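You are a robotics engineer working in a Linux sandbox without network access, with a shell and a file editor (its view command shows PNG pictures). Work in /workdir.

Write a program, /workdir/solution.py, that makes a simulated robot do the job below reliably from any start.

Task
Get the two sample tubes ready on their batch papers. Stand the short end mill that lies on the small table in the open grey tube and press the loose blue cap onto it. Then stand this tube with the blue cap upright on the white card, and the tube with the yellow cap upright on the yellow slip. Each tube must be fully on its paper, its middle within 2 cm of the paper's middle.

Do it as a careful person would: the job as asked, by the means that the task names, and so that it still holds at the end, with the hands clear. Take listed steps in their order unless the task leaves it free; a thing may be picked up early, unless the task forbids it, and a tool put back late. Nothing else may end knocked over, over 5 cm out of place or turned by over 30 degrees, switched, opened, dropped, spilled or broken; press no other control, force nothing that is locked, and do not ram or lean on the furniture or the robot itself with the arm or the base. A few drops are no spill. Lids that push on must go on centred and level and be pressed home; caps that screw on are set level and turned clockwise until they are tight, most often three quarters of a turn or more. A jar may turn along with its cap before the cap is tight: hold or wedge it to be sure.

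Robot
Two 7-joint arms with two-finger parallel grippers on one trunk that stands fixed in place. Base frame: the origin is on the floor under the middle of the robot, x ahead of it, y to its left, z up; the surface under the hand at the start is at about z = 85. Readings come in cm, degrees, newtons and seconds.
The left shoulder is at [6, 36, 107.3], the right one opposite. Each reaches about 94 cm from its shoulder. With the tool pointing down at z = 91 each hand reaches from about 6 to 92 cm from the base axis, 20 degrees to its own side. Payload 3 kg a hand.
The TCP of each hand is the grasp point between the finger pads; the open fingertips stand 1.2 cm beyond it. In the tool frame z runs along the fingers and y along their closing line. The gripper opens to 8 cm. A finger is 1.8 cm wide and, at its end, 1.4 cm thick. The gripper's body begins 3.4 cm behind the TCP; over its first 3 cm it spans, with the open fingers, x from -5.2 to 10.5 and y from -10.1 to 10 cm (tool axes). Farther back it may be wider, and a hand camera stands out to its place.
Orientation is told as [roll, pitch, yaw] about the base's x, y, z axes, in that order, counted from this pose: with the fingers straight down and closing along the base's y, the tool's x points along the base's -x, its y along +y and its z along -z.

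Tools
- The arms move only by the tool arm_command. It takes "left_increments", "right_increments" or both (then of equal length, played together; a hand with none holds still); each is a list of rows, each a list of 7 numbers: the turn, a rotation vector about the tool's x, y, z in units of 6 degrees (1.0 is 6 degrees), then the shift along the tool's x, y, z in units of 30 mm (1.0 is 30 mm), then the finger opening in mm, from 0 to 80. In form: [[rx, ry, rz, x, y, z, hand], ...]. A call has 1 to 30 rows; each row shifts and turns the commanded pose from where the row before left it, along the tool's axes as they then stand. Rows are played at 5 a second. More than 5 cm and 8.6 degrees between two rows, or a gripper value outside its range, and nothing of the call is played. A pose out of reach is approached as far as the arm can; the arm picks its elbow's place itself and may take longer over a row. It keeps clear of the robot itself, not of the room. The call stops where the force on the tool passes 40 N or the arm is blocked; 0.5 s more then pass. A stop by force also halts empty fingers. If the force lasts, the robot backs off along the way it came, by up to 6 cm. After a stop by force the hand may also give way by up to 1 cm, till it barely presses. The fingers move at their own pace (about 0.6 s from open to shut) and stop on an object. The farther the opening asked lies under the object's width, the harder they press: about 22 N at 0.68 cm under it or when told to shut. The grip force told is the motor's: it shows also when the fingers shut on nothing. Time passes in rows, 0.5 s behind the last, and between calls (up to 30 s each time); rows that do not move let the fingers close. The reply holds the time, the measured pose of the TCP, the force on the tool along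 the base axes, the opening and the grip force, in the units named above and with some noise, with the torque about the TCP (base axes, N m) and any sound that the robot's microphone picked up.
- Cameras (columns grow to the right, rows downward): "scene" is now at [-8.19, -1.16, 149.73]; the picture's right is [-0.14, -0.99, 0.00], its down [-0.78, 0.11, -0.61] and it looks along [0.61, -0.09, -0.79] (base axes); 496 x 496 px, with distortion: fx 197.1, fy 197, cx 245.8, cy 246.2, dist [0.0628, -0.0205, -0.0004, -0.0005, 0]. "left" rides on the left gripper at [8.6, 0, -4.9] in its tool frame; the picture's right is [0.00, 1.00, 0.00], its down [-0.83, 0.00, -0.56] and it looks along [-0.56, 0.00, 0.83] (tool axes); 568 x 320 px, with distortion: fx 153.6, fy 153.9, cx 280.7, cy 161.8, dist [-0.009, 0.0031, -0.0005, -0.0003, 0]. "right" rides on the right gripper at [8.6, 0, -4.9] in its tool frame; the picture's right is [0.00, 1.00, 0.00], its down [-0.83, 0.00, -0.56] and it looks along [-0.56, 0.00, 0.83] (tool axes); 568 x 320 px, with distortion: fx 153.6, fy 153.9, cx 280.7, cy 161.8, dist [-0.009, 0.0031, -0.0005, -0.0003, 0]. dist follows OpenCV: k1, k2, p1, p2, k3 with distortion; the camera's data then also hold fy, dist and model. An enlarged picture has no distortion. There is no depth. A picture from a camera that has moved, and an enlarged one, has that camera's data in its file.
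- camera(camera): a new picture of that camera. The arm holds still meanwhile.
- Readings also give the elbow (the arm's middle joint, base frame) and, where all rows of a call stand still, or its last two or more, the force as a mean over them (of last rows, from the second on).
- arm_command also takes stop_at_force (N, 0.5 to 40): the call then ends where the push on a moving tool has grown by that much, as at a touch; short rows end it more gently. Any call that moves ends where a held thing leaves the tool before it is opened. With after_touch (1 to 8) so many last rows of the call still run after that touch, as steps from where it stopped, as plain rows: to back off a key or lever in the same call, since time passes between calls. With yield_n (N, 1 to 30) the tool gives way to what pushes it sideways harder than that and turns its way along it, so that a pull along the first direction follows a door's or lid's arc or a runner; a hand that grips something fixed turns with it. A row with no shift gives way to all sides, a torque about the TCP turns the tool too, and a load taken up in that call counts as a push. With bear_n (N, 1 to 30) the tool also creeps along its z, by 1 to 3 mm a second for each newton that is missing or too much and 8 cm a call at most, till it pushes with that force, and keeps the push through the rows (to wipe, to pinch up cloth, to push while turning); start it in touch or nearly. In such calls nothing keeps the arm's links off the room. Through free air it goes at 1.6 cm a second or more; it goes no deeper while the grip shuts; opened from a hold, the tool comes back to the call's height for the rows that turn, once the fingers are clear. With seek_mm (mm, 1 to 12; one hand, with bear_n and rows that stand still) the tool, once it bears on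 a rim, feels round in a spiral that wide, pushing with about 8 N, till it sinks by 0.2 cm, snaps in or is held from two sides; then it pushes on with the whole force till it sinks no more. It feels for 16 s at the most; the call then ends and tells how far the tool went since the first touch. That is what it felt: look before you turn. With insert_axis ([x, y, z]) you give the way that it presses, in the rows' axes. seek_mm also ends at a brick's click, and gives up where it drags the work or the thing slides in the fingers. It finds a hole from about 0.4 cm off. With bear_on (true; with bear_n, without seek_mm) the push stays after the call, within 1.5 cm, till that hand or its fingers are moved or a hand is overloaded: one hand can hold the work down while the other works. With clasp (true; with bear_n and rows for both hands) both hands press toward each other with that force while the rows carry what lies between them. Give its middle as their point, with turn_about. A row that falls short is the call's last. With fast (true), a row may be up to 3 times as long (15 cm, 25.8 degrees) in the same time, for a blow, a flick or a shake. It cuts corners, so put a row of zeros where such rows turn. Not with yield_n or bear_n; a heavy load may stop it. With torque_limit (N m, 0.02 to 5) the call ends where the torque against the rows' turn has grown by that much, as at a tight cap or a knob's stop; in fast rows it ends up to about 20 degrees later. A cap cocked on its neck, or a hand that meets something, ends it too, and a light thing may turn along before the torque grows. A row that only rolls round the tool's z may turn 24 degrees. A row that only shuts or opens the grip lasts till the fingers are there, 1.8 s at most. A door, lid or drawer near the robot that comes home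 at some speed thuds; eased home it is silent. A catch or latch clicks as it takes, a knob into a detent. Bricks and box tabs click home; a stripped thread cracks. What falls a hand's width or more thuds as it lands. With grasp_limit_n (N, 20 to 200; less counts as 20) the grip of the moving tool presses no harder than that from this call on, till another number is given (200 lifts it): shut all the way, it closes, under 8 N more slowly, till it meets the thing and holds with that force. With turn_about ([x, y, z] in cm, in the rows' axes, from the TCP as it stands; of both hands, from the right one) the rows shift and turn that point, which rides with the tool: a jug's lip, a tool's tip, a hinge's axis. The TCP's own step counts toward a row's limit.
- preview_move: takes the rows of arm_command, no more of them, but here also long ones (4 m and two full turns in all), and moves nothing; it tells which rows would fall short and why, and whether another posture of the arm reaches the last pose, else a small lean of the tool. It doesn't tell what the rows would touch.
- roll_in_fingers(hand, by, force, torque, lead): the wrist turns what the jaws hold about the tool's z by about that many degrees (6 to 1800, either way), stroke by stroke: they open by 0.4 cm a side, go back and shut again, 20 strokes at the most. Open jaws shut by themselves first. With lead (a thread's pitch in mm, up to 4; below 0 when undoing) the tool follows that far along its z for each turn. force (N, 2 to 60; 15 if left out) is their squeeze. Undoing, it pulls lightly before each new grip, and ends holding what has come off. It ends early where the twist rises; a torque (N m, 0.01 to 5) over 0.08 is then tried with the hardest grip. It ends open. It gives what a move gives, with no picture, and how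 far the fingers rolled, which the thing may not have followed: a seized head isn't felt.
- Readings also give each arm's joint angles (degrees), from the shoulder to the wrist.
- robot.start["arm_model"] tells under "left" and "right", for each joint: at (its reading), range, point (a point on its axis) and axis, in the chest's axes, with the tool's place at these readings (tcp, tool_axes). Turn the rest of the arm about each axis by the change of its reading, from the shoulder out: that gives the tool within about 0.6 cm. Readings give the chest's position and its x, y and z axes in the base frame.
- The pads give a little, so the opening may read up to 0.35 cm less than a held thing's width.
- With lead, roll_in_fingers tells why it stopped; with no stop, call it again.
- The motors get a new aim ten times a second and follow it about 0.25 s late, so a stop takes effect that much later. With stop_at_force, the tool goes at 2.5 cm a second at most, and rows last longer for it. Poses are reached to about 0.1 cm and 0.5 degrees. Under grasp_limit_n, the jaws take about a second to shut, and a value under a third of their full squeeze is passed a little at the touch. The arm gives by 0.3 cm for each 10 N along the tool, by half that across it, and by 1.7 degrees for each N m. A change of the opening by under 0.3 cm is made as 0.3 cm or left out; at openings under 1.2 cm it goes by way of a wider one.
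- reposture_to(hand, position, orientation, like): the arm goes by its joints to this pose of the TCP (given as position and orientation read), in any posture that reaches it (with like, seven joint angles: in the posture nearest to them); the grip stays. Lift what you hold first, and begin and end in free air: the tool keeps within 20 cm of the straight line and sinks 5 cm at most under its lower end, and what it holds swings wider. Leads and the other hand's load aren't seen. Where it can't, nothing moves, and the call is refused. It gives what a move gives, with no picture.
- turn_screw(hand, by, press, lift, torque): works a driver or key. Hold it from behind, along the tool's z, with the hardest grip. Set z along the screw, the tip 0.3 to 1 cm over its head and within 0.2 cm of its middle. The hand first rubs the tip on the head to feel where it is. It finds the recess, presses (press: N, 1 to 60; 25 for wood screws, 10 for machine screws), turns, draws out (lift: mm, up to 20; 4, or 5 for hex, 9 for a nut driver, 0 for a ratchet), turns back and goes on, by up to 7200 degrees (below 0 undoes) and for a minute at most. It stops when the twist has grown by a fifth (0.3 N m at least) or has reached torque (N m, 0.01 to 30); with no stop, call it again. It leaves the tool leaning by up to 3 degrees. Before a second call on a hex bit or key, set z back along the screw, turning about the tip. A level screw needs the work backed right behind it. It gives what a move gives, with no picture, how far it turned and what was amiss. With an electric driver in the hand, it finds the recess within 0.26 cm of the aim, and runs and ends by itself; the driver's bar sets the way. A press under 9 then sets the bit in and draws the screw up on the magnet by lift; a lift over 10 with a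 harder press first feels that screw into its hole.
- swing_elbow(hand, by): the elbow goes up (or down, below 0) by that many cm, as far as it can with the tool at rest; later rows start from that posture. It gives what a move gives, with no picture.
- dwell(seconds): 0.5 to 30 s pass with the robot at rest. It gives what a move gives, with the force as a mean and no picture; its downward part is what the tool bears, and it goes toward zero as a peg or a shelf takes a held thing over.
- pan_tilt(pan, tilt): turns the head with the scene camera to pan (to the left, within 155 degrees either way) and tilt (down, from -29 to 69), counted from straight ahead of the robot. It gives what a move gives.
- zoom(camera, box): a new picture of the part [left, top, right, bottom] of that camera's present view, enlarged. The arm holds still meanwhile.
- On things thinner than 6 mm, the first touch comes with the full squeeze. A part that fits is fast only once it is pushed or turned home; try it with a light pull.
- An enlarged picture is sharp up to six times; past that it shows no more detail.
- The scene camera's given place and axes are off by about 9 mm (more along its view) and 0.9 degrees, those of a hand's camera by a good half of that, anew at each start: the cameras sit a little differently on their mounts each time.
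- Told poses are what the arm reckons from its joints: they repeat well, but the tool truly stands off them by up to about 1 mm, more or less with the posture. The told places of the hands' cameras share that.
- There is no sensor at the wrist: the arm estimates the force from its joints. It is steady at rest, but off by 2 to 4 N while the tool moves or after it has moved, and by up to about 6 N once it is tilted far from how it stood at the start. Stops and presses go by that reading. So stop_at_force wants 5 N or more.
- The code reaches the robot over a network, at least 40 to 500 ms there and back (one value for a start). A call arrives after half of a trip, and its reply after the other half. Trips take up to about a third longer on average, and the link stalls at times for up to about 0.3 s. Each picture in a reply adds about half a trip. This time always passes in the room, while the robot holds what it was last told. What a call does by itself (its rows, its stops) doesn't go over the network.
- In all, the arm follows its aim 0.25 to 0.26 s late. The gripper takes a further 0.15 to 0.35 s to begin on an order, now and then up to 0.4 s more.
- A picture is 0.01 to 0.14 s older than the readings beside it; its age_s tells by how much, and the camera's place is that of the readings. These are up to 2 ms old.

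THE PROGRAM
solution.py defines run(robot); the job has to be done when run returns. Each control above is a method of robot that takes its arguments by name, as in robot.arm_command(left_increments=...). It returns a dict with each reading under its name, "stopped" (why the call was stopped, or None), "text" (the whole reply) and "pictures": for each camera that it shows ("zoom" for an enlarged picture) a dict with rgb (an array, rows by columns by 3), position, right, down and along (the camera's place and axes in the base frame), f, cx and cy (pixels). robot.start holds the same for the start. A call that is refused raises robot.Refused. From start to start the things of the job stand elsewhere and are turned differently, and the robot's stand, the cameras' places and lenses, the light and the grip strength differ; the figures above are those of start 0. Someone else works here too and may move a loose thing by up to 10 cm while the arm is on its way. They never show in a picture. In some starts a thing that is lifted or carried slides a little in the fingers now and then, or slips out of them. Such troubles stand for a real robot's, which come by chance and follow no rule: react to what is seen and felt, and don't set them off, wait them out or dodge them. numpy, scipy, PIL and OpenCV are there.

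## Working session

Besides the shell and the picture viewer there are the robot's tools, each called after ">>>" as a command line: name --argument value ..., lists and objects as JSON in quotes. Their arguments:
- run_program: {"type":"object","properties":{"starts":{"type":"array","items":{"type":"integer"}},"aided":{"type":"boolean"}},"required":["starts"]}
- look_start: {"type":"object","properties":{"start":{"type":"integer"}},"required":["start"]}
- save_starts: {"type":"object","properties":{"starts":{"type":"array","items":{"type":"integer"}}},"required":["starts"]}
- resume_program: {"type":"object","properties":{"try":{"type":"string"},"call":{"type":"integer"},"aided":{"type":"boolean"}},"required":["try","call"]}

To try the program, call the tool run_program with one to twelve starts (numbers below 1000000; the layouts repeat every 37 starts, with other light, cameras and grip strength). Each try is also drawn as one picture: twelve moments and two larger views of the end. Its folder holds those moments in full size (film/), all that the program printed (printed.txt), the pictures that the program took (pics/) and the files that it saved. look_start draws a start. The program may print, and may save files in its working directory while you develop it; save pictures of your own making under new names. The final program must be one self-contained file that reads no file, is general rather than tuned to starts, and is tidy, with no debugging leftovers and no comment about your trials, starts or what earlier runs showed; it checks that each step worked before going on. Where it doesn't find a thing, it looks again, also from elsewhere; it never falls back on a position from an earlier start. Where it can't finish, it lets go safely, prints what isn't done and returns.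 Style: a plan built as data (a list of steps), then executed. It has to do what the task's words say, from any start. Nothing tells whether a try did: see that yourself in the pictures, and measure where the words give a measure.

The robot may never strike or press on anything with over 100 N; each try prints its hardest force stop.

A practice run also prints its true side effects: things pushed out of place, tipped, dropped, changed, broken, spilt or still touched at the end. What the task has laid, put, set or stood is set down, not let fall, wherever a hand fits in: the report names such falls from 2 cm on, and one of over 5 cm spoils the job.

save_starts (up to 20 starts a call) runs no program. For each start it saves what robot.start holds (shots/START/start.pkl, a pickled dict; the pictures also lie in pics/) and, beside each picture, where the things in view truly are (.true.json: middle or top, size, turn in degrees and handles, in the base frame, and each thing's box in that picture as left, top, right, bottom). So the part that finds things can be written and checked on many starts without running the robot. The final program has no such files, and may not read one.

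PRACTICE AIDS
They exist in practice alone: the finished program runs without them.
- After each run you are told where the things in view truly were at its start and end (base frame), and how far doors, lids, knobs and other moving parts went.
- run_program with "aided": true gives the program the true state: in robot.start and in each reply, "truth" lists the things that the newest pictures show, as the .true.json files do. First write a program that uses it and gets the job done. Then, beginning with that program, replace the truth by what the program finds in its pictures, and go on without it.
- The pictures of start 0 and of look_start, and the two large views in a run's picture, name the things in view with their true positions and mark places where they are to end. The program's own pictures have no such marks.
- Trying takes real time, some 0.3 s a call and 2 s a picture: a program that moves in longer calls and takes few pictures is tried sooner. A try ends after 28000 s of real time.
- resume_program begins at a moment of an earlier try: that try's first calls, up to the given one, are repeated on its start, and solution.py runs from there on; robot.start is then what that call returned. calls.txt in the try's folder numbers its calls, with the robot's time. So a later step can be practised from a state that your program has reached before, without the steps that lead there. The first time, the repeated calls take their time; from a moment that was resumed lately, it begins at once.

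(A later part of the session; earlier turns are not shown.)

```bash
cd /workdir && ls runs | tail -8 && cat src/d_plan.py
```

```text
024_start33
024_start34
024_start35
024_start36
025_start27
025_start28
025_start32
025_start33
# ---------------------------------------------------------------- choosing grasps, paths and spots

LIFT = 1.3  # from this height a tube that slips lands on its foot
LEAST_GAP = 1.2
TIP_GAP = 0.07
LOW_GRIP = TABLE + FINGERTIP + TIP_GAP
SWINGS = (60, 75, 90, 105, 120)  # yaws, towards its own side, at which a hand can tip far over
TUBE_GRIP = 2.65
OPENING = {"mill": 3.0, "cap": 5.0, "tube": 5.0, "yellow": 5.0}
MILL_HOLD = Hold(np.array([0.5 - MILL_LENGTH / 2, 0, LOW_GRIP - TABLE - MILL_RADIUS]), -90.0)
RESTING = {hand: pose_of(40, 35 * side, TABLE + 35) for hand, side in SIDE.items()}


@dataclass
class Way:
    """One way to take a thing with one hand and bring it somewhere."""
    cost: float
    hand: str
    hold: Hold
    grasp: np.ndarray
    release: np.ndarray


@lru_cache
def hand_points(opening):
    """Points that fill the fingers, the gripper's body, its camera and the wrist."""
    finger = block((-1, 1), (opening / 2, opening / 2 + 2.4), (-3.4, FINGERTIP), 1.6)
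    return np.vstack([finger, finger * [1, -1, 1],
                      block((-5.2, 3.5), (-10.2, 10.2), (-10.5, -3.4), 2.2),
                      block((3.5, 10.5), (-2.5, 2.5), (-8.0, -3.4), 2.4),
                      block((-6.5, 6.5), (-12.0, 12.0), (-32.0, -10.5), 3.3)])


def gaps(points, obstacles, shifts=((0.0, 0.0),)):
    """For each level shift of the points, how clear they are of the obstacles."""
    low = points[points[:, 2] < obstacles[:, 3].max() + 2]
    moved = low[None, :, None, :2] + np.asarray(shifts)[:, None, None]
    beside = np.linalg.norm(moved - obstacles[:, :2], axis=-1) - obstacles[:, 2]
    above = 2 * (low[:, None, 2] - obstacles[:, 3])
    return np.maximum(beside, above).min(axis=(1, 2), initial=4.0)


def bearing(hand, place):
    return np.degrees(np.arctan2(place[1] - 36 * SIDE[hand], place[0] - 6))


def strain(hand, pose):
    """How near the pose is to the limits of the arm; infinite beyond them."""
    along = axes(pose)[:, 2]
    wrist = pose[:3] - 20.7 * along
    reach = wrist - [6, 36 * SIDE[hand], 107.3]
    span = np.hypot(reach @ along, np.linalg.norm(np.cross(reach, along)) - 8.8)
    twist = SIDE[hand] * (pose[3] - bearing(hand, wrist))
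    within = -195 < twist < (135 if pose[4] > 45 else 100) and -225 <= SIDE[hand] * pose[3] <= 120
    across = -SIDE[hand] * pose[1]
    if not (within and 26 < span < 70 and abs(wrist[1]) < 50 and across < 20):
        return np.inf
    return (max(0, span - 60) + max(0, 35 - span) + max(0, across - 8)) / 5 + abs(twist + 30) / 200


def awkwardness(hand, pose, opening, obstacles):
    """The cost of having the hand at a pose; infinite where it can't be or would touch something."""
    cost = strain(hand, pose)
    if np.isinf(cost):
        return cost
    gap = gaps(placed(hand_points(opening), pose), obstacles)[0]
    return cost + 4 / gap - 1 if gap >= LEAST_GAP else np.inf


def best_first(ways):
    return sorted((way for way in ways if np.isfinite(way.cost)), key=lambda way: way.cost)


def hold_on(name, pose, lean):
    """A tube is held just under its cap, and the cap as deep as the table lets a hand at this pitch."""
    tips = FINGERTIP * np.cos(np.radians(lean)) + FINGER_WIDTH / 2 * abs(np.sin(np.radians(lean)))
    height = pose[2] + TUBE_GRIP if name in TUBES else TABLE + tips + TIP_GAP
    return Hold.between(pose_of(0, 0, height, 0, lean), pose_of(0, 0, pose[2], 0, pose[4]))


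def grasp_yaws(pose, side):
    return wrapped(pose[3]) + np.array([-360, 0, 360]) if lies(pose) else side * np.arange(-180.0, 91.0, 15.0)


def fill_ways(things):
    """Ways to take the lying mill by its top and bring it upright, with the hand on its side."""
    mill, goal = things["mill"], pose_of(*things["tube"][:2], RIM + 1.6 - MILL_LENGTH / 2)
    around_mill, around_tube = posts(things, ["mill"]), posts(things, ["mill", "tube"])
    ways = []
    for hand, side in SIDE.items():
        for yaw in grasp_yaws(mill, side):
            grasp = MILL_HOLD.tool(mill, yaw)
            cost = awkwardness(hand, grasp, OPENING["mill"], around_mill)
            for swing in SWINGS if np.isfinite(cost) else ():
                release = MILL_HOLD.tool(goal, side * swing)
                total = cost + awkwardness(hand, release, OPENING["mill"], around_tube) + abs(swing - 85) / 50
                ways.append(Way(total, hand, MILL_HOLD, grasp, release))
    return best_first(ways)


def handiest_end(things):
    """The mill is held by its flutes, to stand on its shank, unless no hand can get at them."""
    mill, fixed = things["mill"], posts(things, ["mill", "tube", "yellow"])
    costs = [awkwardness(hand, MILL_HOLD.tool(mill, yaw), OPENING["mill"], fixed)
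             for hand, side in SIDE.items() for yaw in grasp_yaws(mill, side)]
    return mill if np.isfinite(min(costs)) else end_for_end(mill)


def cap_ways(things):
    hold, goal = hold_on("cap", things["cap"], 0), shifted(things["tube"], z=CAP_ON_TUBE)
    around_cap, around_tube = posts(things, ["cap"]), posts(things, ["cap", "tube"])
    ways = []
    for hand, side in SIDE.items():
        ends = [[(awkwardness(hand, hold.tool(pose, yaw), OPENING["cap"], obstacles), yaw)
                 for yaw in grasp_yaws(pose, side)]
                for pose, obstacles in ((things["cap"], around_cap), (goal, around_tube))]
        press_cost, press_yaw = min(ends[1])
        ways += [Way(cost + press_cost, hand, hold, hold.tool(things["cap"], yaw), hold.tool(goal, press_yaw))
                 for cost, yaw in ends[0]]
    return best_first(ways)


def turning_ways(things):
    """Ways to give a fallen cap a quarter turn towards upright, low over where it lies."""
    cap, obstacles = things["cap"], posts(things, ["cap"])
    hold, ways = hold_on("cap", cap, -33), []
    for (hand, side), swing in product(SIDE.items(), SWINGS):
        for yaw in grasp_yaws(cap, side) if lies(cap) else [side * swing]:
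            grasp = hold.tool(cap, yaw)
            release = pose_of(*grasp[:3], side * swing, 51)
            costs = [awkwardness(hand, pose, OPENING["cap"], obstacles) for pose in np.linspace(grasp, release, 9)]
            ways.append(Way(max(costs) + abs(release[3] - yaw) / 100, hand, hold, grasp, release))
    return best_first(ways)


def carry_ways(things, name, spot):
    thing, obstacles = things[name], posts(things, [name])
    ways = []
    for (hand, side), lean in product(SIDE.items(), (0, -20, 20, -35)):
        hold = hold_on(name, thing, lean)
        for yaw in grasp_yaws(thing, side):
            grasp, release = hold.tool(thing, yaw), hold.tool(moved_to(thing, spot), yaw)
            if np.isfinite(strain(hand, shifted(grasp, z=7)) + strain(hand, shifted(release, z=7))):
                cost = sum(awkwardness(hand, pose, OPENING[name], obstacles) for pose in (grasp, release))
                ways.append(Way(cost + abs(lean) / 5, hand, hold, grasp, release))
    return best_first(ways)


def table_grid(things):
    places = CELLS[::12, ::12].reshape(-1, 2)
    return places[inside(places, things["table"], TABLE_DEPTH, TABLE_WIDTH) > 8]


def free_spots(things, name, towards):
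    """Other bare places for a thing, off the papers, the nearest to its way towards a place first."""
    grid, obstacles = table_grid(things), posts(things)
    room = (np.linalg.norm(grid[:, None] - obstacles[:, :2], axis=-1) - obstacles[:, 2]).min(axis=1)
    for paper in PAPERS:
        room = np.minimum(room, 1.5 - inside(grid, things[paper], PAPER_LENGTH, PAPER_WIDTH))
    return sorted(grid[room > 5.5], key=lambda spot: apart(spot, things[name]) + 1.2 * apart(spot, towards))


def facing_down(hand, pose):
    """The pose from which the hand can best tip over into this one."""
    return pose_of(*pose[:3], SIDE[hand] * min(SIDE[hand] * pose[3], 40))


def lead_up(things, way):
    """The path that follows the grasp. A hand that must tip over does so nearby, but away from the tubes."""
    raised = at_height(way.grasp, CLEAR - 1)
    if not lies(way.release):
        return [raised]

    def cost(pose):
        nearest = min(apart(pose, things[name]) for name in TUBES)
        return apart(pose, raised) + 5 * strain(way.hand, pose) + 4 * max(0, 11 - nearest)

    tipped = min((pose_of(*place, HIGH, *way.release[3:]) for place in table_grid(things)), key=cost)
    return [raised, facing_down(way.hand, pose_of(*raised[:3], *tipped[3:])), tipped]


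def standing_at(things, name, spot):
    return {**things, name: moved_to(things[name], spot)}


def low_path(things, name, hold, start, end):
    """A level path that takes a held thing round the other things, or else as low as can be over them."""
    load = placed(block((-1.3, 1.3), (-1.3, 1.3), (-4.7, 4.7), 2.0), hold.thing(start))
    points, obstacles = np.vstack([placed(hand_points(2.8), start), load]), posts(things, [name])
    least = min(3.0, gaps(points, obstacles, [(0, 0), (end - start)[:2]]).min() - 0.2)
    grid = np.vstack([(start + end)[:2] / 2, table_grid(things)])
    extra = np.array([apart(start, place) + apart(place, end) - apart(start, end) for place in grid])
    for rise, place in product((0.0, 2.0), grid[np.argsort(extra)[:np.sum(extra < 15)]]):
        via = moved_to(start, place)
        track = np.vstack([np.linspace(start, via, 20), np.linspace(via, end, 20)])
        if gaps(points + [0, 0, rise], obstacles, (track - start)[:, :2]).min() >= least:
            return [*(shifted(pose, z=rise) for pose in (start, via, end)), end]
    return [at_height(start, HIGH), at_height(end, HIGH), end]


def workable(things):
    """Whether the hands have room for what is still to be put in and on the grey tube."""
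    if "mill" in things and not fill_ways(things):
        return False
    return bool(turning_ways(things) if things["cap"][4] else cap_ways(things))


def room_making_move(things):
    """What to set aside, and where, so that the hands get room."""
    for name, towards in (("cap" if things["cap"][4] else "tube", things["table"]), ("yellow", things["slip"])):
        if name == "yellow" and not workable({key: things[key] for key in things if key != name}):
            break
        for spot in free_spots(things, name, towards):
            if workable(standing_at(things, name, spot)) and carry_ways(things, name, spot):
                return name, spot
    return yellow_aside(things, [things[name] for name in ("mill", "cap", "tube") if name in things])


def yellow_aside(things, busy):
    spots = free_spots(things, "yellow", things["slip"])
    for spot in sorted(spots, key=lambda spot: -min(20, *(apart(spot, pose) for pose in busy))):
        if carry_ways(things, "yellow", spot):
            return "yellow", spot
    raise Setback("there is no room for the hands")


def delivery_move(things, name, paper):
    """Which tube to take where next, for this one to get onto its paper."""
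    goal = things[paper]
    if name == "tube" and apart(things["yellow"], goal) < 6:
        return yellow_aside(things, [goal, things[name]])
    if carry_ways(things, name, goal):
        return name, goal, paper
    for spot in free_spots(things, name, goal):
        if carry_ways(things, name, spot) and carry_ways(standing_at(things, name, spot), name, goal):
            return name, spot
    raise Setback(f"no hand can bring the {name} to its paper")
```

```bash
cd /workdir && cat src/e_job.py
```

```text
# ---------------------------------------------------------------- the work

GRIP_WIDTH = {"mill": (0.6, 1.15), "cap": (2.85, 3.45), "tube": (2.4, 3.35), "yellow": (2.4, 3.35)}
SURVEY_POSTS = ((0, 28, 90), (-10, 24, 60), (6, 24, 120))
CAP_TRIES = sorted(((0.09 * (a + b / 2), 0.078 * b) for a, b in product(range(-3, 4), repeat=2)),
                   key=lambda miss: np.hypot(miss[0], 1.2 * miss[1]))[:25]


@dataclass
class Load:
    """A thing in a hand: how it sits there, where it was taken, and the hand's path since then."""
    hand: str
    name: str
    hold: Hold
    origin: np.ndarray
    path: list


class Job:
    """What is known of the table, and the skills that change it."""

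    def __init__(self, robot):
        self.arms, self.eyes = Arms(robot), Eyes(robot)
        self.things = {}
        self.mouth = None
        self.pressed = self.calibrated = False
        self.load = None
        self.cap_yaw = 0.0
        self.setbacks = 0  # since the last move that worked; they vary where the hands look from and how they grip

    # ---- looking

    def view(self, camera, points):
        return self.eyes.view(camera, points, self.arms.reply)

    def shape(self, name):
        return "capped" if name == "tube" and self.mouth == "cap" else name

    def least_support(self):
        """How much of a thing's outline must show; less where that was doubted before, as it may be half hidden."""
        return max(0.38 - 0.03 * self.setbacks, 0.24)

    def table_views(self):
        """Each hand and the head look at each half of the table."""
        (x, y), margin = (self.things["table"][:2], 2) if self.calibrated else ((55, 0), 11)
        ahead, out, turn = SURVEY_POSTS[self.setbacks % len(SURVEY_POSTS)]
        self.arms.travel({hand: pose_of(min(x, 57) + ahead, y + side * out, TABLE + 32, -side * turn)
                          for hand, side in SIDE.items()})
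        views = []
        for hand, side in SIDE.items():
            reach = TABLE_DEPTH / 2 + margin, TABLE_WIDTH / 2 + margin
            spans = (x - reach[0], x + reach[0]), (y - 7 * side, y + reach[1] * side), (TABLE, RIM)
            half = np.array(list(product(*spans)))
            views += [self.view(hand, half), self.view("scene", half)]
        return views

    def require(self, *names):
        for name in names:
            if name not in self.things:
                raise Setback(f"the {name} is nowhere to be seen")

    def calibrate(self):
        """Each hand looks at a paper from several sides, which tells how the cameras sit."""
        views = self.table_views()
        self.things = find_things([view for view in views if view.camera in SIDE], PAPERS)
        self.require(*PAPERS)
        papers = dict(zip(SIDE, sorted(PAPERS, key=lambda name: -self.things[name][1])))
        for twist, height in ((-150, 20), (-60, 14), (30, 20)):
            self.arms.travel({hand: pose_of(*self.things[name][:2], TABLE + height, SIDE[hand] * twist)
                              for hand, name in papers.items()})
            views += [self.view(hand, extent(name, self.things[name], 2.5)) for hand, name in papers.items()]
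        mounts = self.eyes.mounts
        if not fit_mounts(views, self.things, mounts) and self.setbacks < 2:
            mounts.update(dict.fromkeys(mounts, np.zeros(6)))
            raise Setback("the views of the papers don't agree")
        self.calibrated = True

    def survey(self):
        """Finds all that is on the table, and what the grey tube holds."""
        if not self.calibrated:
            self.calibrate()
        views = self.table_views()
        self.things = things = find_things(views, (*PAPERS, "pad", "stamp", "cup", "yellow", "tube", "cap", "mill"))
        self.require(*PAPERS, "yellow", "tube")
        mouth = content(views, things["tube"])
        loose = {None: ("mill", "cap"), "mill": ("cap",), "cap": ()}[mouth]
        self.require(*loose)
        self.mouth, self.pressed = mouth, self.pressed and mouth == "cap"
        for name in {"mill", "cap"}.difference(loose):
            things.pop(name, None)
        for name in things.keys() & PARTS.keys() - {"cap"}:
            things[name], _ = fit_pose(views, self.shape(name), things[name], on_table(name, things[name], 0.5))
        if "cap" in things:
            things["cap"] = resting_cap(views, things["cap"], self.cap_yaw)
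        if "mill" in things:
            things["mill"] = flutes_on_top(views, things["mill"])
            things["mill"] = handiest_end(things)

    def examine(self, name, *cameras, reach=1.2):
        """Measures from close by where a thing is, and makes sure that it hasn't been moved."""
        shape, expected = self.shape(name), self.things[name]
        views = [self.view(camera, extent(shape, expected, reach + 0.3)) for camera in cameras]
        pose, support = fit_pose(views, shape, expected, on_table(shape, expected, reach))
        if support < self.least_support() or apart(pose, expected) > reach:
            raise Setback(f"the {name} is not where it was")
        self.things[name] = pose
        return views

    def examine_from_two_sides(self, name, hand, pose):
        """A quarter turn between two looks shows the error that turns with the camera, and removes it."""
        turned = shifted(pose, yaw=90 * SIDE[hand] * (-1 if SIDE[hand] * pose[3] > -30 else 1))
        views, places = [], []
        for post in (turned, pose):
            self.arms.travel({hand: post})
            views += self.examine(name, hand)
            places.append(self.things[name][:2])
        first, second = (view.carrier[:2, :2] for view in views)
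        self.things[name][:2] -= second @ np.linalg.solve(second - first, places[1] - places[0])
        return views

    def examine_mill(self, hand):
        """Its outline hardly shows a shift along the mill, so its whole length is looked for first."""
        mill = self.things["mill"]
        overview = Overview([self.view(hand, extent("mill", mill, 4.0))])
        found, match = overview.find("mill", np.linalg.norm(CELLS - mill[:2], axis=-1) < 5)
        if match < 0.3 or apart(found, mill) > 1.5:
            raise Setback("the mill is not where it was")
        mill[:2] = found[:2]
        self.examine("mill", hand, reach=0.7)

    def is_holding(self):
        least, most = GRIP_WIDTH[self.load.name]
        return least < self.arms.width(self.load.hand) < most

    def check_hold(self, *other_cameras):
        """Measures how the load sits in the fingers now."""
        load = self.load
        shape, tool = self.shape(load.name), self.arms.measured(load.hand)
        expected = load.hold.thing(tool)
        views = [self.view(camera, extent(shape, expected, 2.0)) for camera in (load.hand, *other_cameras)]
        pose, support = fit_held(views, shape, tool, expected)
        if support < self.least_support() or not self.is_holding():
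            raise Setback(f"the {load.name} doesn't sit well in the fingers")
        seen = Hold.between(tool, pose)
        load.hold = seen if load.name == "mill" else load.hold.corrected_by(seen)
        return load.hold

    # ---- taking and letting go

    def choose(self, ways):
        """One of the best ways that its arm can follow, with the other arm out of the way."""
        ways = best_first(way for hand in SIDE for way in [w for w in ways if w.hand == hand][:4])
        first = self.setbacks // 2 % max(len(ways), 1)
        for way in ways[first:] + ways[:first]:
            self.arms.travel({OTHER[way.hand]: RESTING[OTHER[way.hand]]})
            path = [*self.arms.route(way.hand, way.grasp), *lead_up(self.things, way)]
            if self.arms.can_follow(way.hand, [*path, at_height(way.release, HIGH), way.release]):
                return way
        return None

    def take(self, way, name):
        """Looks at the thing from above, grips it and lifts it a little."""
        hand, arms = way.hand, self.arms
        above = at_height(way.grasp, CLEAR)
        if name == "cap" and not self.things[name][4]:
            self.examine_from_two_sides(name, hand, above)
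        elif name == "mill":
            arms.travel({hand: above})
            self.examine_mill(hand)
        else:
            arms.travel({hand: above})
            self.examine(name, hand)
        arms.opening[hand] = OPENING[name]
        grasp = self.grasp_now(way, name)
        arms.move(hand, at_height(grasp, CLEAR))
        if arms.feel(hand, shifted(grasp, z=1.0)):
            raise Setback(f"the fingers met something on their way to the {name}")
        if name in TUBES:
            self.examine(name, hand, reach=0.7)
            grasp = self.grasp_now(way, name)
        else:
            grasp = self.just_over_table(hand, grasp)
        arms.move(hand, grasp, step=0.5)
        arms.grip(hand, 0.0)
        off_aim = [1, 0, 0] * (axes(grasp).T @ (grasp - arms.measured(hand))[:3])
        self.load = Load(hand, name, Hold(way.hold.offset + off_aim, way.hold.pitch), self.things[name], [])
        if not self.is_holding():
            raise Setback(f"the fingers did not close on the {name}")
        self.bring(shifted(grasp, z=LIFT), step=0.4)

    def grasp_now(self, way, name):
        thing = self.things[name]
        return way.hold.tool(thing, way.grasp[3] + (wrapped(thing[3] - way.grasp[3]) if lies(thing) else 0))

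    def just_over_table(self, hand, grasp):
        """Feels for the table with the fingertips, to grip a low thing as deep as can be."""
        self.arms.move(hand, shifted(grasp, z=0.4), step=0.4)
        if not self.arms.feel(hand, shifted(grasp, z=-0.8), force=5.0, step=0.07):
            raise Setback("the fingers did not find the table")
        return at_height(grasp, self.arms.measured(hand)[2] + TIP_GAP)

    def bring(self, *path, step=2.5):
        self.arms.move(self.load.hand, *path, step=step)
        self.load.path.extend(path)

    def let_go(self):
        """A tube may hang on the pads by its cap, so they part a little and sink before they open."""
        load, self.load, arms = self.load, None, self.arms
        if load.name in TUBES:
            arms.grip(load.hand, min(arms.width(load.hand) + 0.45, 8.0))
            arms.feel(load.hand, shifted(arms.pose[load.hand], z=-0.3), step=0.15)
        arms.grip(load.hand, max(OPENING[load.name], min(arms.width(load.hand) + 1.0, 8.0)))

    def put_back(self):
        """Sets the load down where it was taken or, if the way there is barred, where the hand is."""
        load, arms = self.load, self.arms
        if load.path:
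            home = load.hold.tool(load.origin, load.path[0][3])
            with suppress(Setback):
                if self.is_holding():
                    pace = 0.7 if load.name in TUBES else 2.5
                    arms.move(load.hand, *reversed(load.path), shifted(home, z=LIFT), step=pace)
            if self.is_holding():
                lowest = min(home[2], load.path[0][2] - LIFT) - 0.3
                arms.feel(load.hand, at_height(arms.pose[load.hand], lowest), step=0.3)
        self.let_go()

    def withdraw(self, hand):
        here = self.arms.pose[hand]
        if here[4] > 45:
            self.arms.move(hand, at_height(here, HIGH), facing_down(hand, at_height(here, HIGH + 1)), step=2.0)
        elif here[2] < CLEAR - 0.5:
            self.arms.move(hand, at_height(here, CLEAR), step=2.0)
        self.arms.opening[hand] = 8.0

    def stand_back(self):
        if self.load:
            self.put_back()
        for hand in SIDE:
            self.withdraw(hand)

    # ---- the steps

    def carry(self, name, spot, paper=None):
        """Takes a thing to a spot, low over the table, and sets it down there."""
        way = self.choose(carry_ways(self.things, name, spot))
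        if not way:
            raise Setback(f"no arm can carry the {name}")
        hand, arms, yaw = way.hand, self.arms, way.grasp[3]
        self.take(way, name)
        hold, goal = self.check_hold(), moved_to(self.things[name], spot)
        start, end = (hold.tool(shifted(pose, z=LIFT), yaw) for pose in (self.things[name], goal))
        self.bring(start, *low_path(self.things, name, hold, start, end), step=0.7)
        if paper:
            self.examine(paper, hand)
            goal[:2] = self.things[paper][:2]
        down = self.check_hold().tool(goal, yaw)
        self.bring(shifted(down, z=LIFT), step=0.5)
        if not arms.feel(hand, at_height(down, min(down[2], way.release[2]) - 1.0), force=6.0, step=0.25):
            raise Setback(f"the {name} did not meet the table")
        self.let_go()
        self.things[name] = goal
        self.examine(name, hand)
        arms.move(hand, shifted(arms.pose[hand], *(self.things[name] - goal)[:2]), step=0.5)
        self.withdraw(hand)

    def fill(self):
        way = workable(self.things) and self.choose(fill_ways(self.things))
        if not way:
            return self.carry(*room_making_move(self.things))
        self.take(way, "mill")
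        self.bring(*lead_up(self.things, way))
        if not any(self.lower_mill(way.release[3], miss) for miss in (0.0, 0.0, -0.45, 0.45)):
            raise Setback("the mill did not go into the tube")
        self.let_go()
        self.withdraw(way.hand)

    def lower_mill(self, yaw, miss):
        """Leads the hanging mill's foot through the tube's mouth and on down; tells whether it went in."""
        hand, arms = self.load.hand, self.arms
        hold = self.check_hold("scene")
        lean = min(0.0, 90 + hold.pitch)  # tipped any further, the wrist would come down on the table
        above = at_height(hold.tool(shifted(self.things["tube"], pitch=lean), yaw), HIGH)
        self.bring(above)
        self.examine("tube", hand, "scene")
        mill = pose_of(*self.things["tube"][:2], RIM + MILL_LENGTH / 2, yaw, lean)
        entry = shifted(hold.tool(mill, yaw), *axes(mill)[:2] @ [miss, 0, -MILL_LENGTH / 2])
        arms.move(hand, shifted(entry, z=0.8), step=1.0)
        if not arms.feel(hand, shifted(entry, z=-1.2), force=6.0, step=0.3):
            arms.feel(hand, at_height(hold.tool(mill, yaw), RIM + 1.1))
        if arms.measured(hand)[2] < RIM + 2.5:
            return True
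        arms.move(hand, at_height(arms.pose[hand], HIGH), step=1.0)
        return False

    def close_tube(self):
        if self.mouth == "cap":
            return self.press_cap()
        has_fallen_over = self.things["cap"][4] != 0
        way = self.choose(turning_ways(self.things) if has_fallen_over else cap_ways(self.things))
        if not way:
            return self.carry(*room_making_move(self.things))
        return self.turn_cap(way) if has_fallen_over else self.put_cap_on(way)

    def turn_cap(self, way):
        self.take(way, "cap")
        release = moved_to(way.release, self.arms.pose[way.hand])
        self.bring(shifted(self.arms.pose[way.hand], z=1.2), shifted(release, z=2.5), shifted(release, z=1.0))
        self.arms.feel(way.hand, shifted(release, z=-0.5), force=5.0, step=0.15)
        self.cap_yaw = release[3]
        self.let_go()
        self.withdraw(way.hand)

    def put_cap_on(self, way):
        hand, above = way.hand, shifted(way.release, z=4.5)
        self.take(way, "cap")
        self.bring(at_height(self.arms.pose[hand], above[2]), above)
        if content(self.examine_from_two_sides("tube", hand, above), self.things["tube"]) != "mill":
            raise Setback("the mill is not in the tube")
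        seat = self.find_seat(hand, self.check_hold().tool(shifted(self.things["tube"], z=CAP_ON_TUBE), above[3]))
        self.pressed = self.press(hand, seat)
        self.let_go()
        self.withdraw(hand)

    def find_seat(self, hand, seat):
        """Lowers the cap gently at places round the seat till it slides over the rim."""
        self.arms.move(hand, shifted(seat, z=2.0), step=1.0)
        for miss in CAP_TRIES:
            aim = shifted(seat, *axes(seat)[:2, :2] @ miss)
            self.arms.move(hand, shifted(aim, z=1.6), step=0.5)
            if not self.arms.feel(hand, shifted(aim, z=0.45), force=5.0, step=0.12):
                return aim
        raise Setback("the cap did not go over the rim")

    def press(self, hand, seat):
        """Presses down harder and harder; tells whether the cap snapped home."""
        snapped, unloaded = False, self.arms.push(hand)
        for depth in np.arange(0.2, 2.0, 0.2):
            self.arms.move(hand, shifted(seat, z=-depth), step=0.2)
            snapped = "snap" in self.arms.reply["text"]
            if snapped or self.arms.push(hand) - unloaded > 28:
                break
        self.arms.move(hand, at_height(seat, self.arms.measured(hand)[2]), step=0.2)
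        return snapped

    def press_cap(self):
        """Presses with the shut fingertips on a cap that sits on the tube but wasn't heard to snap."""
        seat = at_height(self.things["tube"], RIM + CAP_ROOF + FINGERTIP)
        poses = [(hand, shifted(seat, yaw=yaw)) for hand in SIDE for yaw in (-90, -45, 0, 45, 90)]
        hand, seat = min(poses, key=lambda option: strain(*option))
        self.arms.travel({OTHER[hand]: RESTING[OTHER[hand]]})
        self.examine_from_two_sides("tube", hand, shifted(seat, z=4.0))
        seat[:2] = self.things["tube"][:2]
        self.arms.grip(hand, 0.0)
        self.arms.move(hand, shifted(seat, z=2.0), step=1.0)
        self.arms.feel(hand, shifted(seat, z=-0.5), force=5.0, step=0.12)
        self.pressed = self.press(hand, self.arms.measured(hand)) or self.arms.measured(hand)[2] < seat[2] + 0.15
        self.withdraw(hand)

    def deliver(self, name, paper):
        self.carry(*delivery_move(self.things, name, paper))

    def is_filled(self):
        return self.mouth is not None

    def is_capped(self):
        return self.pressed

    def stands_on(self, name, paper):
        return apart(self.things[name], self.things[paper]) < 1.2


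# ---------------------------------------------------------------- the plan

@dataclass
class Step:
    aim: str
    is_done: Callable
    advance: Callable


def build_plan(job):
    return [
        Step("stand the end mill in the grey tube", job.is_filled, job.fill),
        Step("press the blue cap onto the grey tube", job.is_capped, job.close_tube),
        Step("stand the blue-capped tube on the white card",
             partial(job.stands_on, "tube", "card"), partial(job.deliver, "tube", "card")),
        Step("stand the yellow-capped tube on the yellow slip",
             partial(job.stands_on, "yellow", "slip"), partial(job.deliver, "yellow", "slip")),
    ]


def run(robot):
    """Surveys the table before each move and works on the first step that it doesn't show as done."""
    job = Job(robot)
    plan = build_plan(job)
    pending = plan
    for rounds_left in reversed(range(40)):
        try:
            job.stand_back()
            job.survey()
            pending = [step for step in plan if not step.is_done()]
            if not pending or rounds_left < 3 or job.setbacks > 9:
                break
            pending[0].advance()
            job.setbacks = 0
        except (Setback, robot.Refused, ValueError, cv2.error) as trouble:
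            print(f"setback: {trouble}")
            job.setbacks += 1
            if job.setbacks > 12:
                break
    print("not done: " + "; ".join(step.aim for step in pending) if pending else "all steps done")
```

```bash
cd /workdir && cat src/a_base.py src/b_arms.py
```

```text
"""Put the end mill in the grey tube, cap it, and stand both tubes on their batch papers.

Lengths are in cm and angles in degrees, in the base frame. A pose, of a hand or of a
thing, is the array (x, y, z, yaw, pitch). At pitch 0 a hand points down and a thing
stands upright; a lying thing has pitch -90, and its yaw leads from its top to its foot.
"""
from contextlib import suppress
from dataclasses import dataclass
from functools import lru_cache, partial
from itertools import product
from typing import Callable

import cv2
import numpy as np
from scipy import ndimage
from scipy.optimize import least_squares
from scipy.spatial.transform import Rotation

TABLE = 85.0
SIDE = {"left": 1, "right": -1}
OTHER = {"left": "right", "right": "left"}

TABLE_DEPTH, TABLE_WIDTH = 55.0, 70.0
TUBE_RADIUS, TUBE_HEIGHT = 1.4, 9.4
CAP_RADIUS, CAP_HEIGHT, CAP_ROOF = 1.625, 1.4, 0.3
MILL_RADIUS, MILL_LENGTH = 0.5, 8.9
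PAPER_LENGTH, PAPER_WIDTH = 12.7, 7.62
RIM = TABLE + TUBE_HEIGHT
CAP_ON_TUBE = TUBE_HEIGHT / 2 + CAP_ROOF - CAP_HEIGHT / 2
FINGERTIP, FINGER_WIDTH = 1.2, 1.8
CLEAR = RIM + 4.5  # a hand that points down passes over everything at this height
HIGH = RIM + 11.0  # and at this one also on its side, or with a tube
PAPERS, TUBES = ("card", "slip"), ("tube", "yellow")


class Setback(Exception):
    """A move or a check went wrong; the step is taken up again after a new look."""


# ---------------------------------------------------------------- geometry

def pose_of(x, y, z, yaw=0.0, pitch=0.0):
    return np.array([x, y, z, yaw, pitch], float)


def shifted(pose, x=0.0, y=0.0, z=0.0, yaw=0.0, pitch=0.0):
    return pose + pose_of(x, y, z, yaw, pitch)


def at_height(pose, z):
    return shifted(pose, z=z - pose[2])


def axes(pose):
    """The pose's x, y and z axes, as columns."""
    yaw, pitch = np.radians(pose[3:])
    cy, sy, cp, sp = np.cos(yaw), np.sin(yaw), np.cos(pitch), np.sin(pitch)
    return np.array([[-cy * cp, -sy, -cy * sp], [-sy * cp, cy, -sy * sp], [sp, 0.0, -cp]])


def placed(points, pose):
    return points @ axes(pose).T + pose[:3]


def apart(a, b):
    """The level distance between two places."""
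    return float(np.hypot(a[0] - b[0], a[1] - b[1]))


def wrapped(angle):
    return (angle + 180.0) % 360.0 - 180.0


def lies(pose):
    return 60 < abs(pose[4]) < 120


def end_for_end(pose):
    return shifted(pose, yaw=180)


def moved_to(pose, place):
    return pose_of(*place[:2], *pose[2:])


def block(x, y, z, spacing):
    spans = [np.linspace(low, high, int((high - low) / spacing) + 2) for low, high in (x, y, z)]
    return np.stack(np.meshgrid(*spans), -1).reshape(-1, 3)


def inside(places, pose, length, width):
    """How far the places lie within a rectangle on the table; below 0 outside it."""
    local = np.abs((places - pose[:2]) @ axes(pose)[:2, :2])
    return ([length / 2, width / 2] - local).min(axis=-1)


def posts(things, without=()):
    """Whatever rises from the table, as upright cylinders (x, y, radius, top)."""
    found = []
    for name, pose in things.items():
        if name in without or name in ("table", *PAPERS):
            continue
        if name == "pad":
            middles, radius, height = placed(block((-4, 4), (-2.3, 2.3), (0, 0), 4.7), pose), 4.0, 1.6
        elif name in ("cup", "stamp"):
            middles, radius, height = [pose], 3.8, 6.0 if name == "cup" else 7.8
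        elif name == "cap":
            middles, radius, height = [pose], 1.8, 2 * (pose[2] - TABLE)
        else:
            radius = MILL_RADIUS + 0.3 if name == "mill" else CAP_RADIUS
            middles = placed(np.outer(np.linspace(-4, 4, 5) if lies(pose) else [0], [0, 0, 1]), pose)
            height = 2 * radius if lies(pose) else TUBE_HEIGHT + CAP_ROOF
        found += [(x, y, radius, TABLE + height) for x, y, *_ in middles]
    return np.array(found or [(0, 0, 0, 0)], float)


@dataclass
class Hold:
    """How a thing sits in a hand: its middle in the tool frame, and its pitch against the tool."""
    offset: np.ndarray
    pitch: float

    @classmethod
    def between(cls, tool, thing):
        return cls(axes(tool).T @ (thing[:3] - tool[:3]), thing[4] - tool[4])

    def thing(self, tool):
        return pose_of(*placed(self.offset, tool), tool[3], tool[4] + self.pitch)

    def tool(self, thing, yaw):
        turned = pose_of(0, 0, 0, yaw, thing[4] - self.pitch)
        return shifted(turned, *(thing[:3] - axes(turned) @ self.offset))

    def corrected_by(self, seen):
        """Takes over from a hold that was seen only what differs by more than a picture's error."""
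        if abs(seen.pitch - self.pitch) > 8:
            return seen
        return Hold(np.where(np.abs(seen.offset - self.offset) > 0.33, seen.offset, self.offset), self.pitch)


# ---------------------------------------------------------------- arms

def tool_frame(reply, hand):
    turn = Rotation.from_euler("xyz", reply[f"{hand}_orientation"], degrees=True)
    return np.array(reply[f"{hand}_position"], float), turn.as_matrix() @ np.diag([-1.0, 1.0, -1.0])


class Arms:
    """Leads the hands through poses and keeps track of where they were sent."""

    def __init__(self, robot):
        self.robot = robot
        self.reply = robot.start
        self.opening = dict.fromkeys(SIDE, 8.0)
        self.pose, self.frame = {}, {}
        for hand in SIDE:
            self._start_from_reading(hand)

    def measured(self, hand):
        position, turn = tool_frame(self.reply, hand)
        middle = -55.0 * SIDE[hand]
        yaw = middle + wrapped(np.degrees(np.arctan2(-turn[0, 1], turn[1, 1])) - middle)
        return pose_of(*position, yaw, np.degrees(np.arctan2(turn[2, 0], -turn[2, 2])))

    def width(self, hand):
        return self.reply[f"{hand}_width"]

    def push(self, hand):
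        return self.reply[f"{hand}_contact_force"][2]

    def _start_from_reading(self, hand):
        self.pose[hand], self.frame[hand] = self.measured(hand), tool_frame(self.reply, hand)

    def _rows(self, hand, path, step, turn_step):
        rows, last = [], self.pose[hand]
        position, turn = self.frame[hand]
        for goal in path:
            change = goal - last
            only_rolls = rows and not (change[:3].any() or last[4] or goal[4])
            most_turn = max(turn_step, 21.0) if only_rolls else turn_step
            count = int(max(np.linalg.norm(change[:3]) / step, np.linalg.norm(change[3:]) / most_turn)) + 1
            for part in np.arange(1, count + 1) / count:
                pose = last + part * change
                spin = np.degrees(Rotation.from_matrix(turn.T @ axes(pose)).as_rotvec())
                shift = turn.T @ (pose[:3] - position)
                rows.append([*(spin / 6).tolist(), *(shift / 3).tolist(), 10 * self.opening[hand]])
                position, turn = pose[:3], axes(pose)
            last = goal
        return rows

    def _play(self, paths, step, size, **limits):
        """Plays the paths together, so many rows a call, and tells whether the hands failed to get to the end."""
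        rows = {hand: self._rows(hand, path, step, 7.0) for hand, path in paths.items()}
        count = max(map(len, rows.values())) + 1
        for hand, own in rows.items():
            own += [[0.0] * 6 + [10 * self.opening[hand]]] * (count - len(own))
        for first in range(0, count, size):
            self._keep_elbows_in(paths)
            batch = {f"{hand}_increments": own[first:first + size] for hand, own in rows.items()}
            self.reply = self.robot.arm_command(**batch, **limits)
            if self.reply["stopped"] or "out of reach" in self.reply["text"]:
                for hand in paths:
                    self._start_from_reading(hand)
                return True
        for hand, path in paths.items():
            self._arrive(hand, path[-1])
        return False

    def _keep_elbows_in(self, hands):
        """An elbow that has drifted outward is raised, which brings it away from the walls."""
        for hand in hands:
            if SIDE[hand] * self.reply[f"{hand}_elbow"][1] > 41 and self.measured(hand)[2] > RIM + 2:
                self.reply = self.robot.swing_elbow(hand=hand, by=20)

    def _arrive(self, hand, pose):
        """Half of what a free hand is off its aim is made good in its next move."""
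        position, turn = tool_frame(self.reply, hand) if self.push(hand) < 6 else (pose[:3], axes(pose))
        self.pose[hand] = pose
        self.frame[hand] = (pose[:3] + position) / 2, Rotation.from_matrix([axes(pose), turn]).mean().as_matrix()

    def move(self, hand, *path, step=3.0):
        if self._play({hand: path}, step, int(min(30, 32 / step))):
            raise Setback(self.reply["stopped"] or "a hand fell short of its aim")

    def feel(self, hand, goal, force=7.0, step=0.5):
        """Goes slowly to the goal and tells whether something was met before it."""
        return self._play({hand: [goal]}, step, 30, stop_at_force=force)

    def grip(self, hand, opening):
        self.opening[hand] = opening
        self.reply = self.robot.arm_command(**{f"{hand}_increments": [[0.0] * 6 + [10 * opening]] * 2})

    def route(self, hand, goal):
        """The path to the goal that passes over everything on the table."""
        here = self.pose[hand]
        if np.allclose(here, goal, atol=0.3):
            return [goal]
        return [at_height(here, max(here[2], CLEAR)), at_height(goal, max(goal[2], CLEAR)), goal]

    def travel(self, goals):
        """Brings the hands as near to their goals as they can come."""
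        self._play({hand: self.route(hand, goal) for hand, goal in goals.items()}, 4.0, 5)
        if self.reply["stopped"]:
            raise Setback(self.reply["stopped"])

    def can_follow(self, hand, path):
        rows = self._rows(hand, path, 40.0, 45.0)[:30]
        try:
            return "fall short" not in self.robot.preview_move(**{f"{hand}_increments": rows})["text"]
        except self.robot.Refused:
            return False
```

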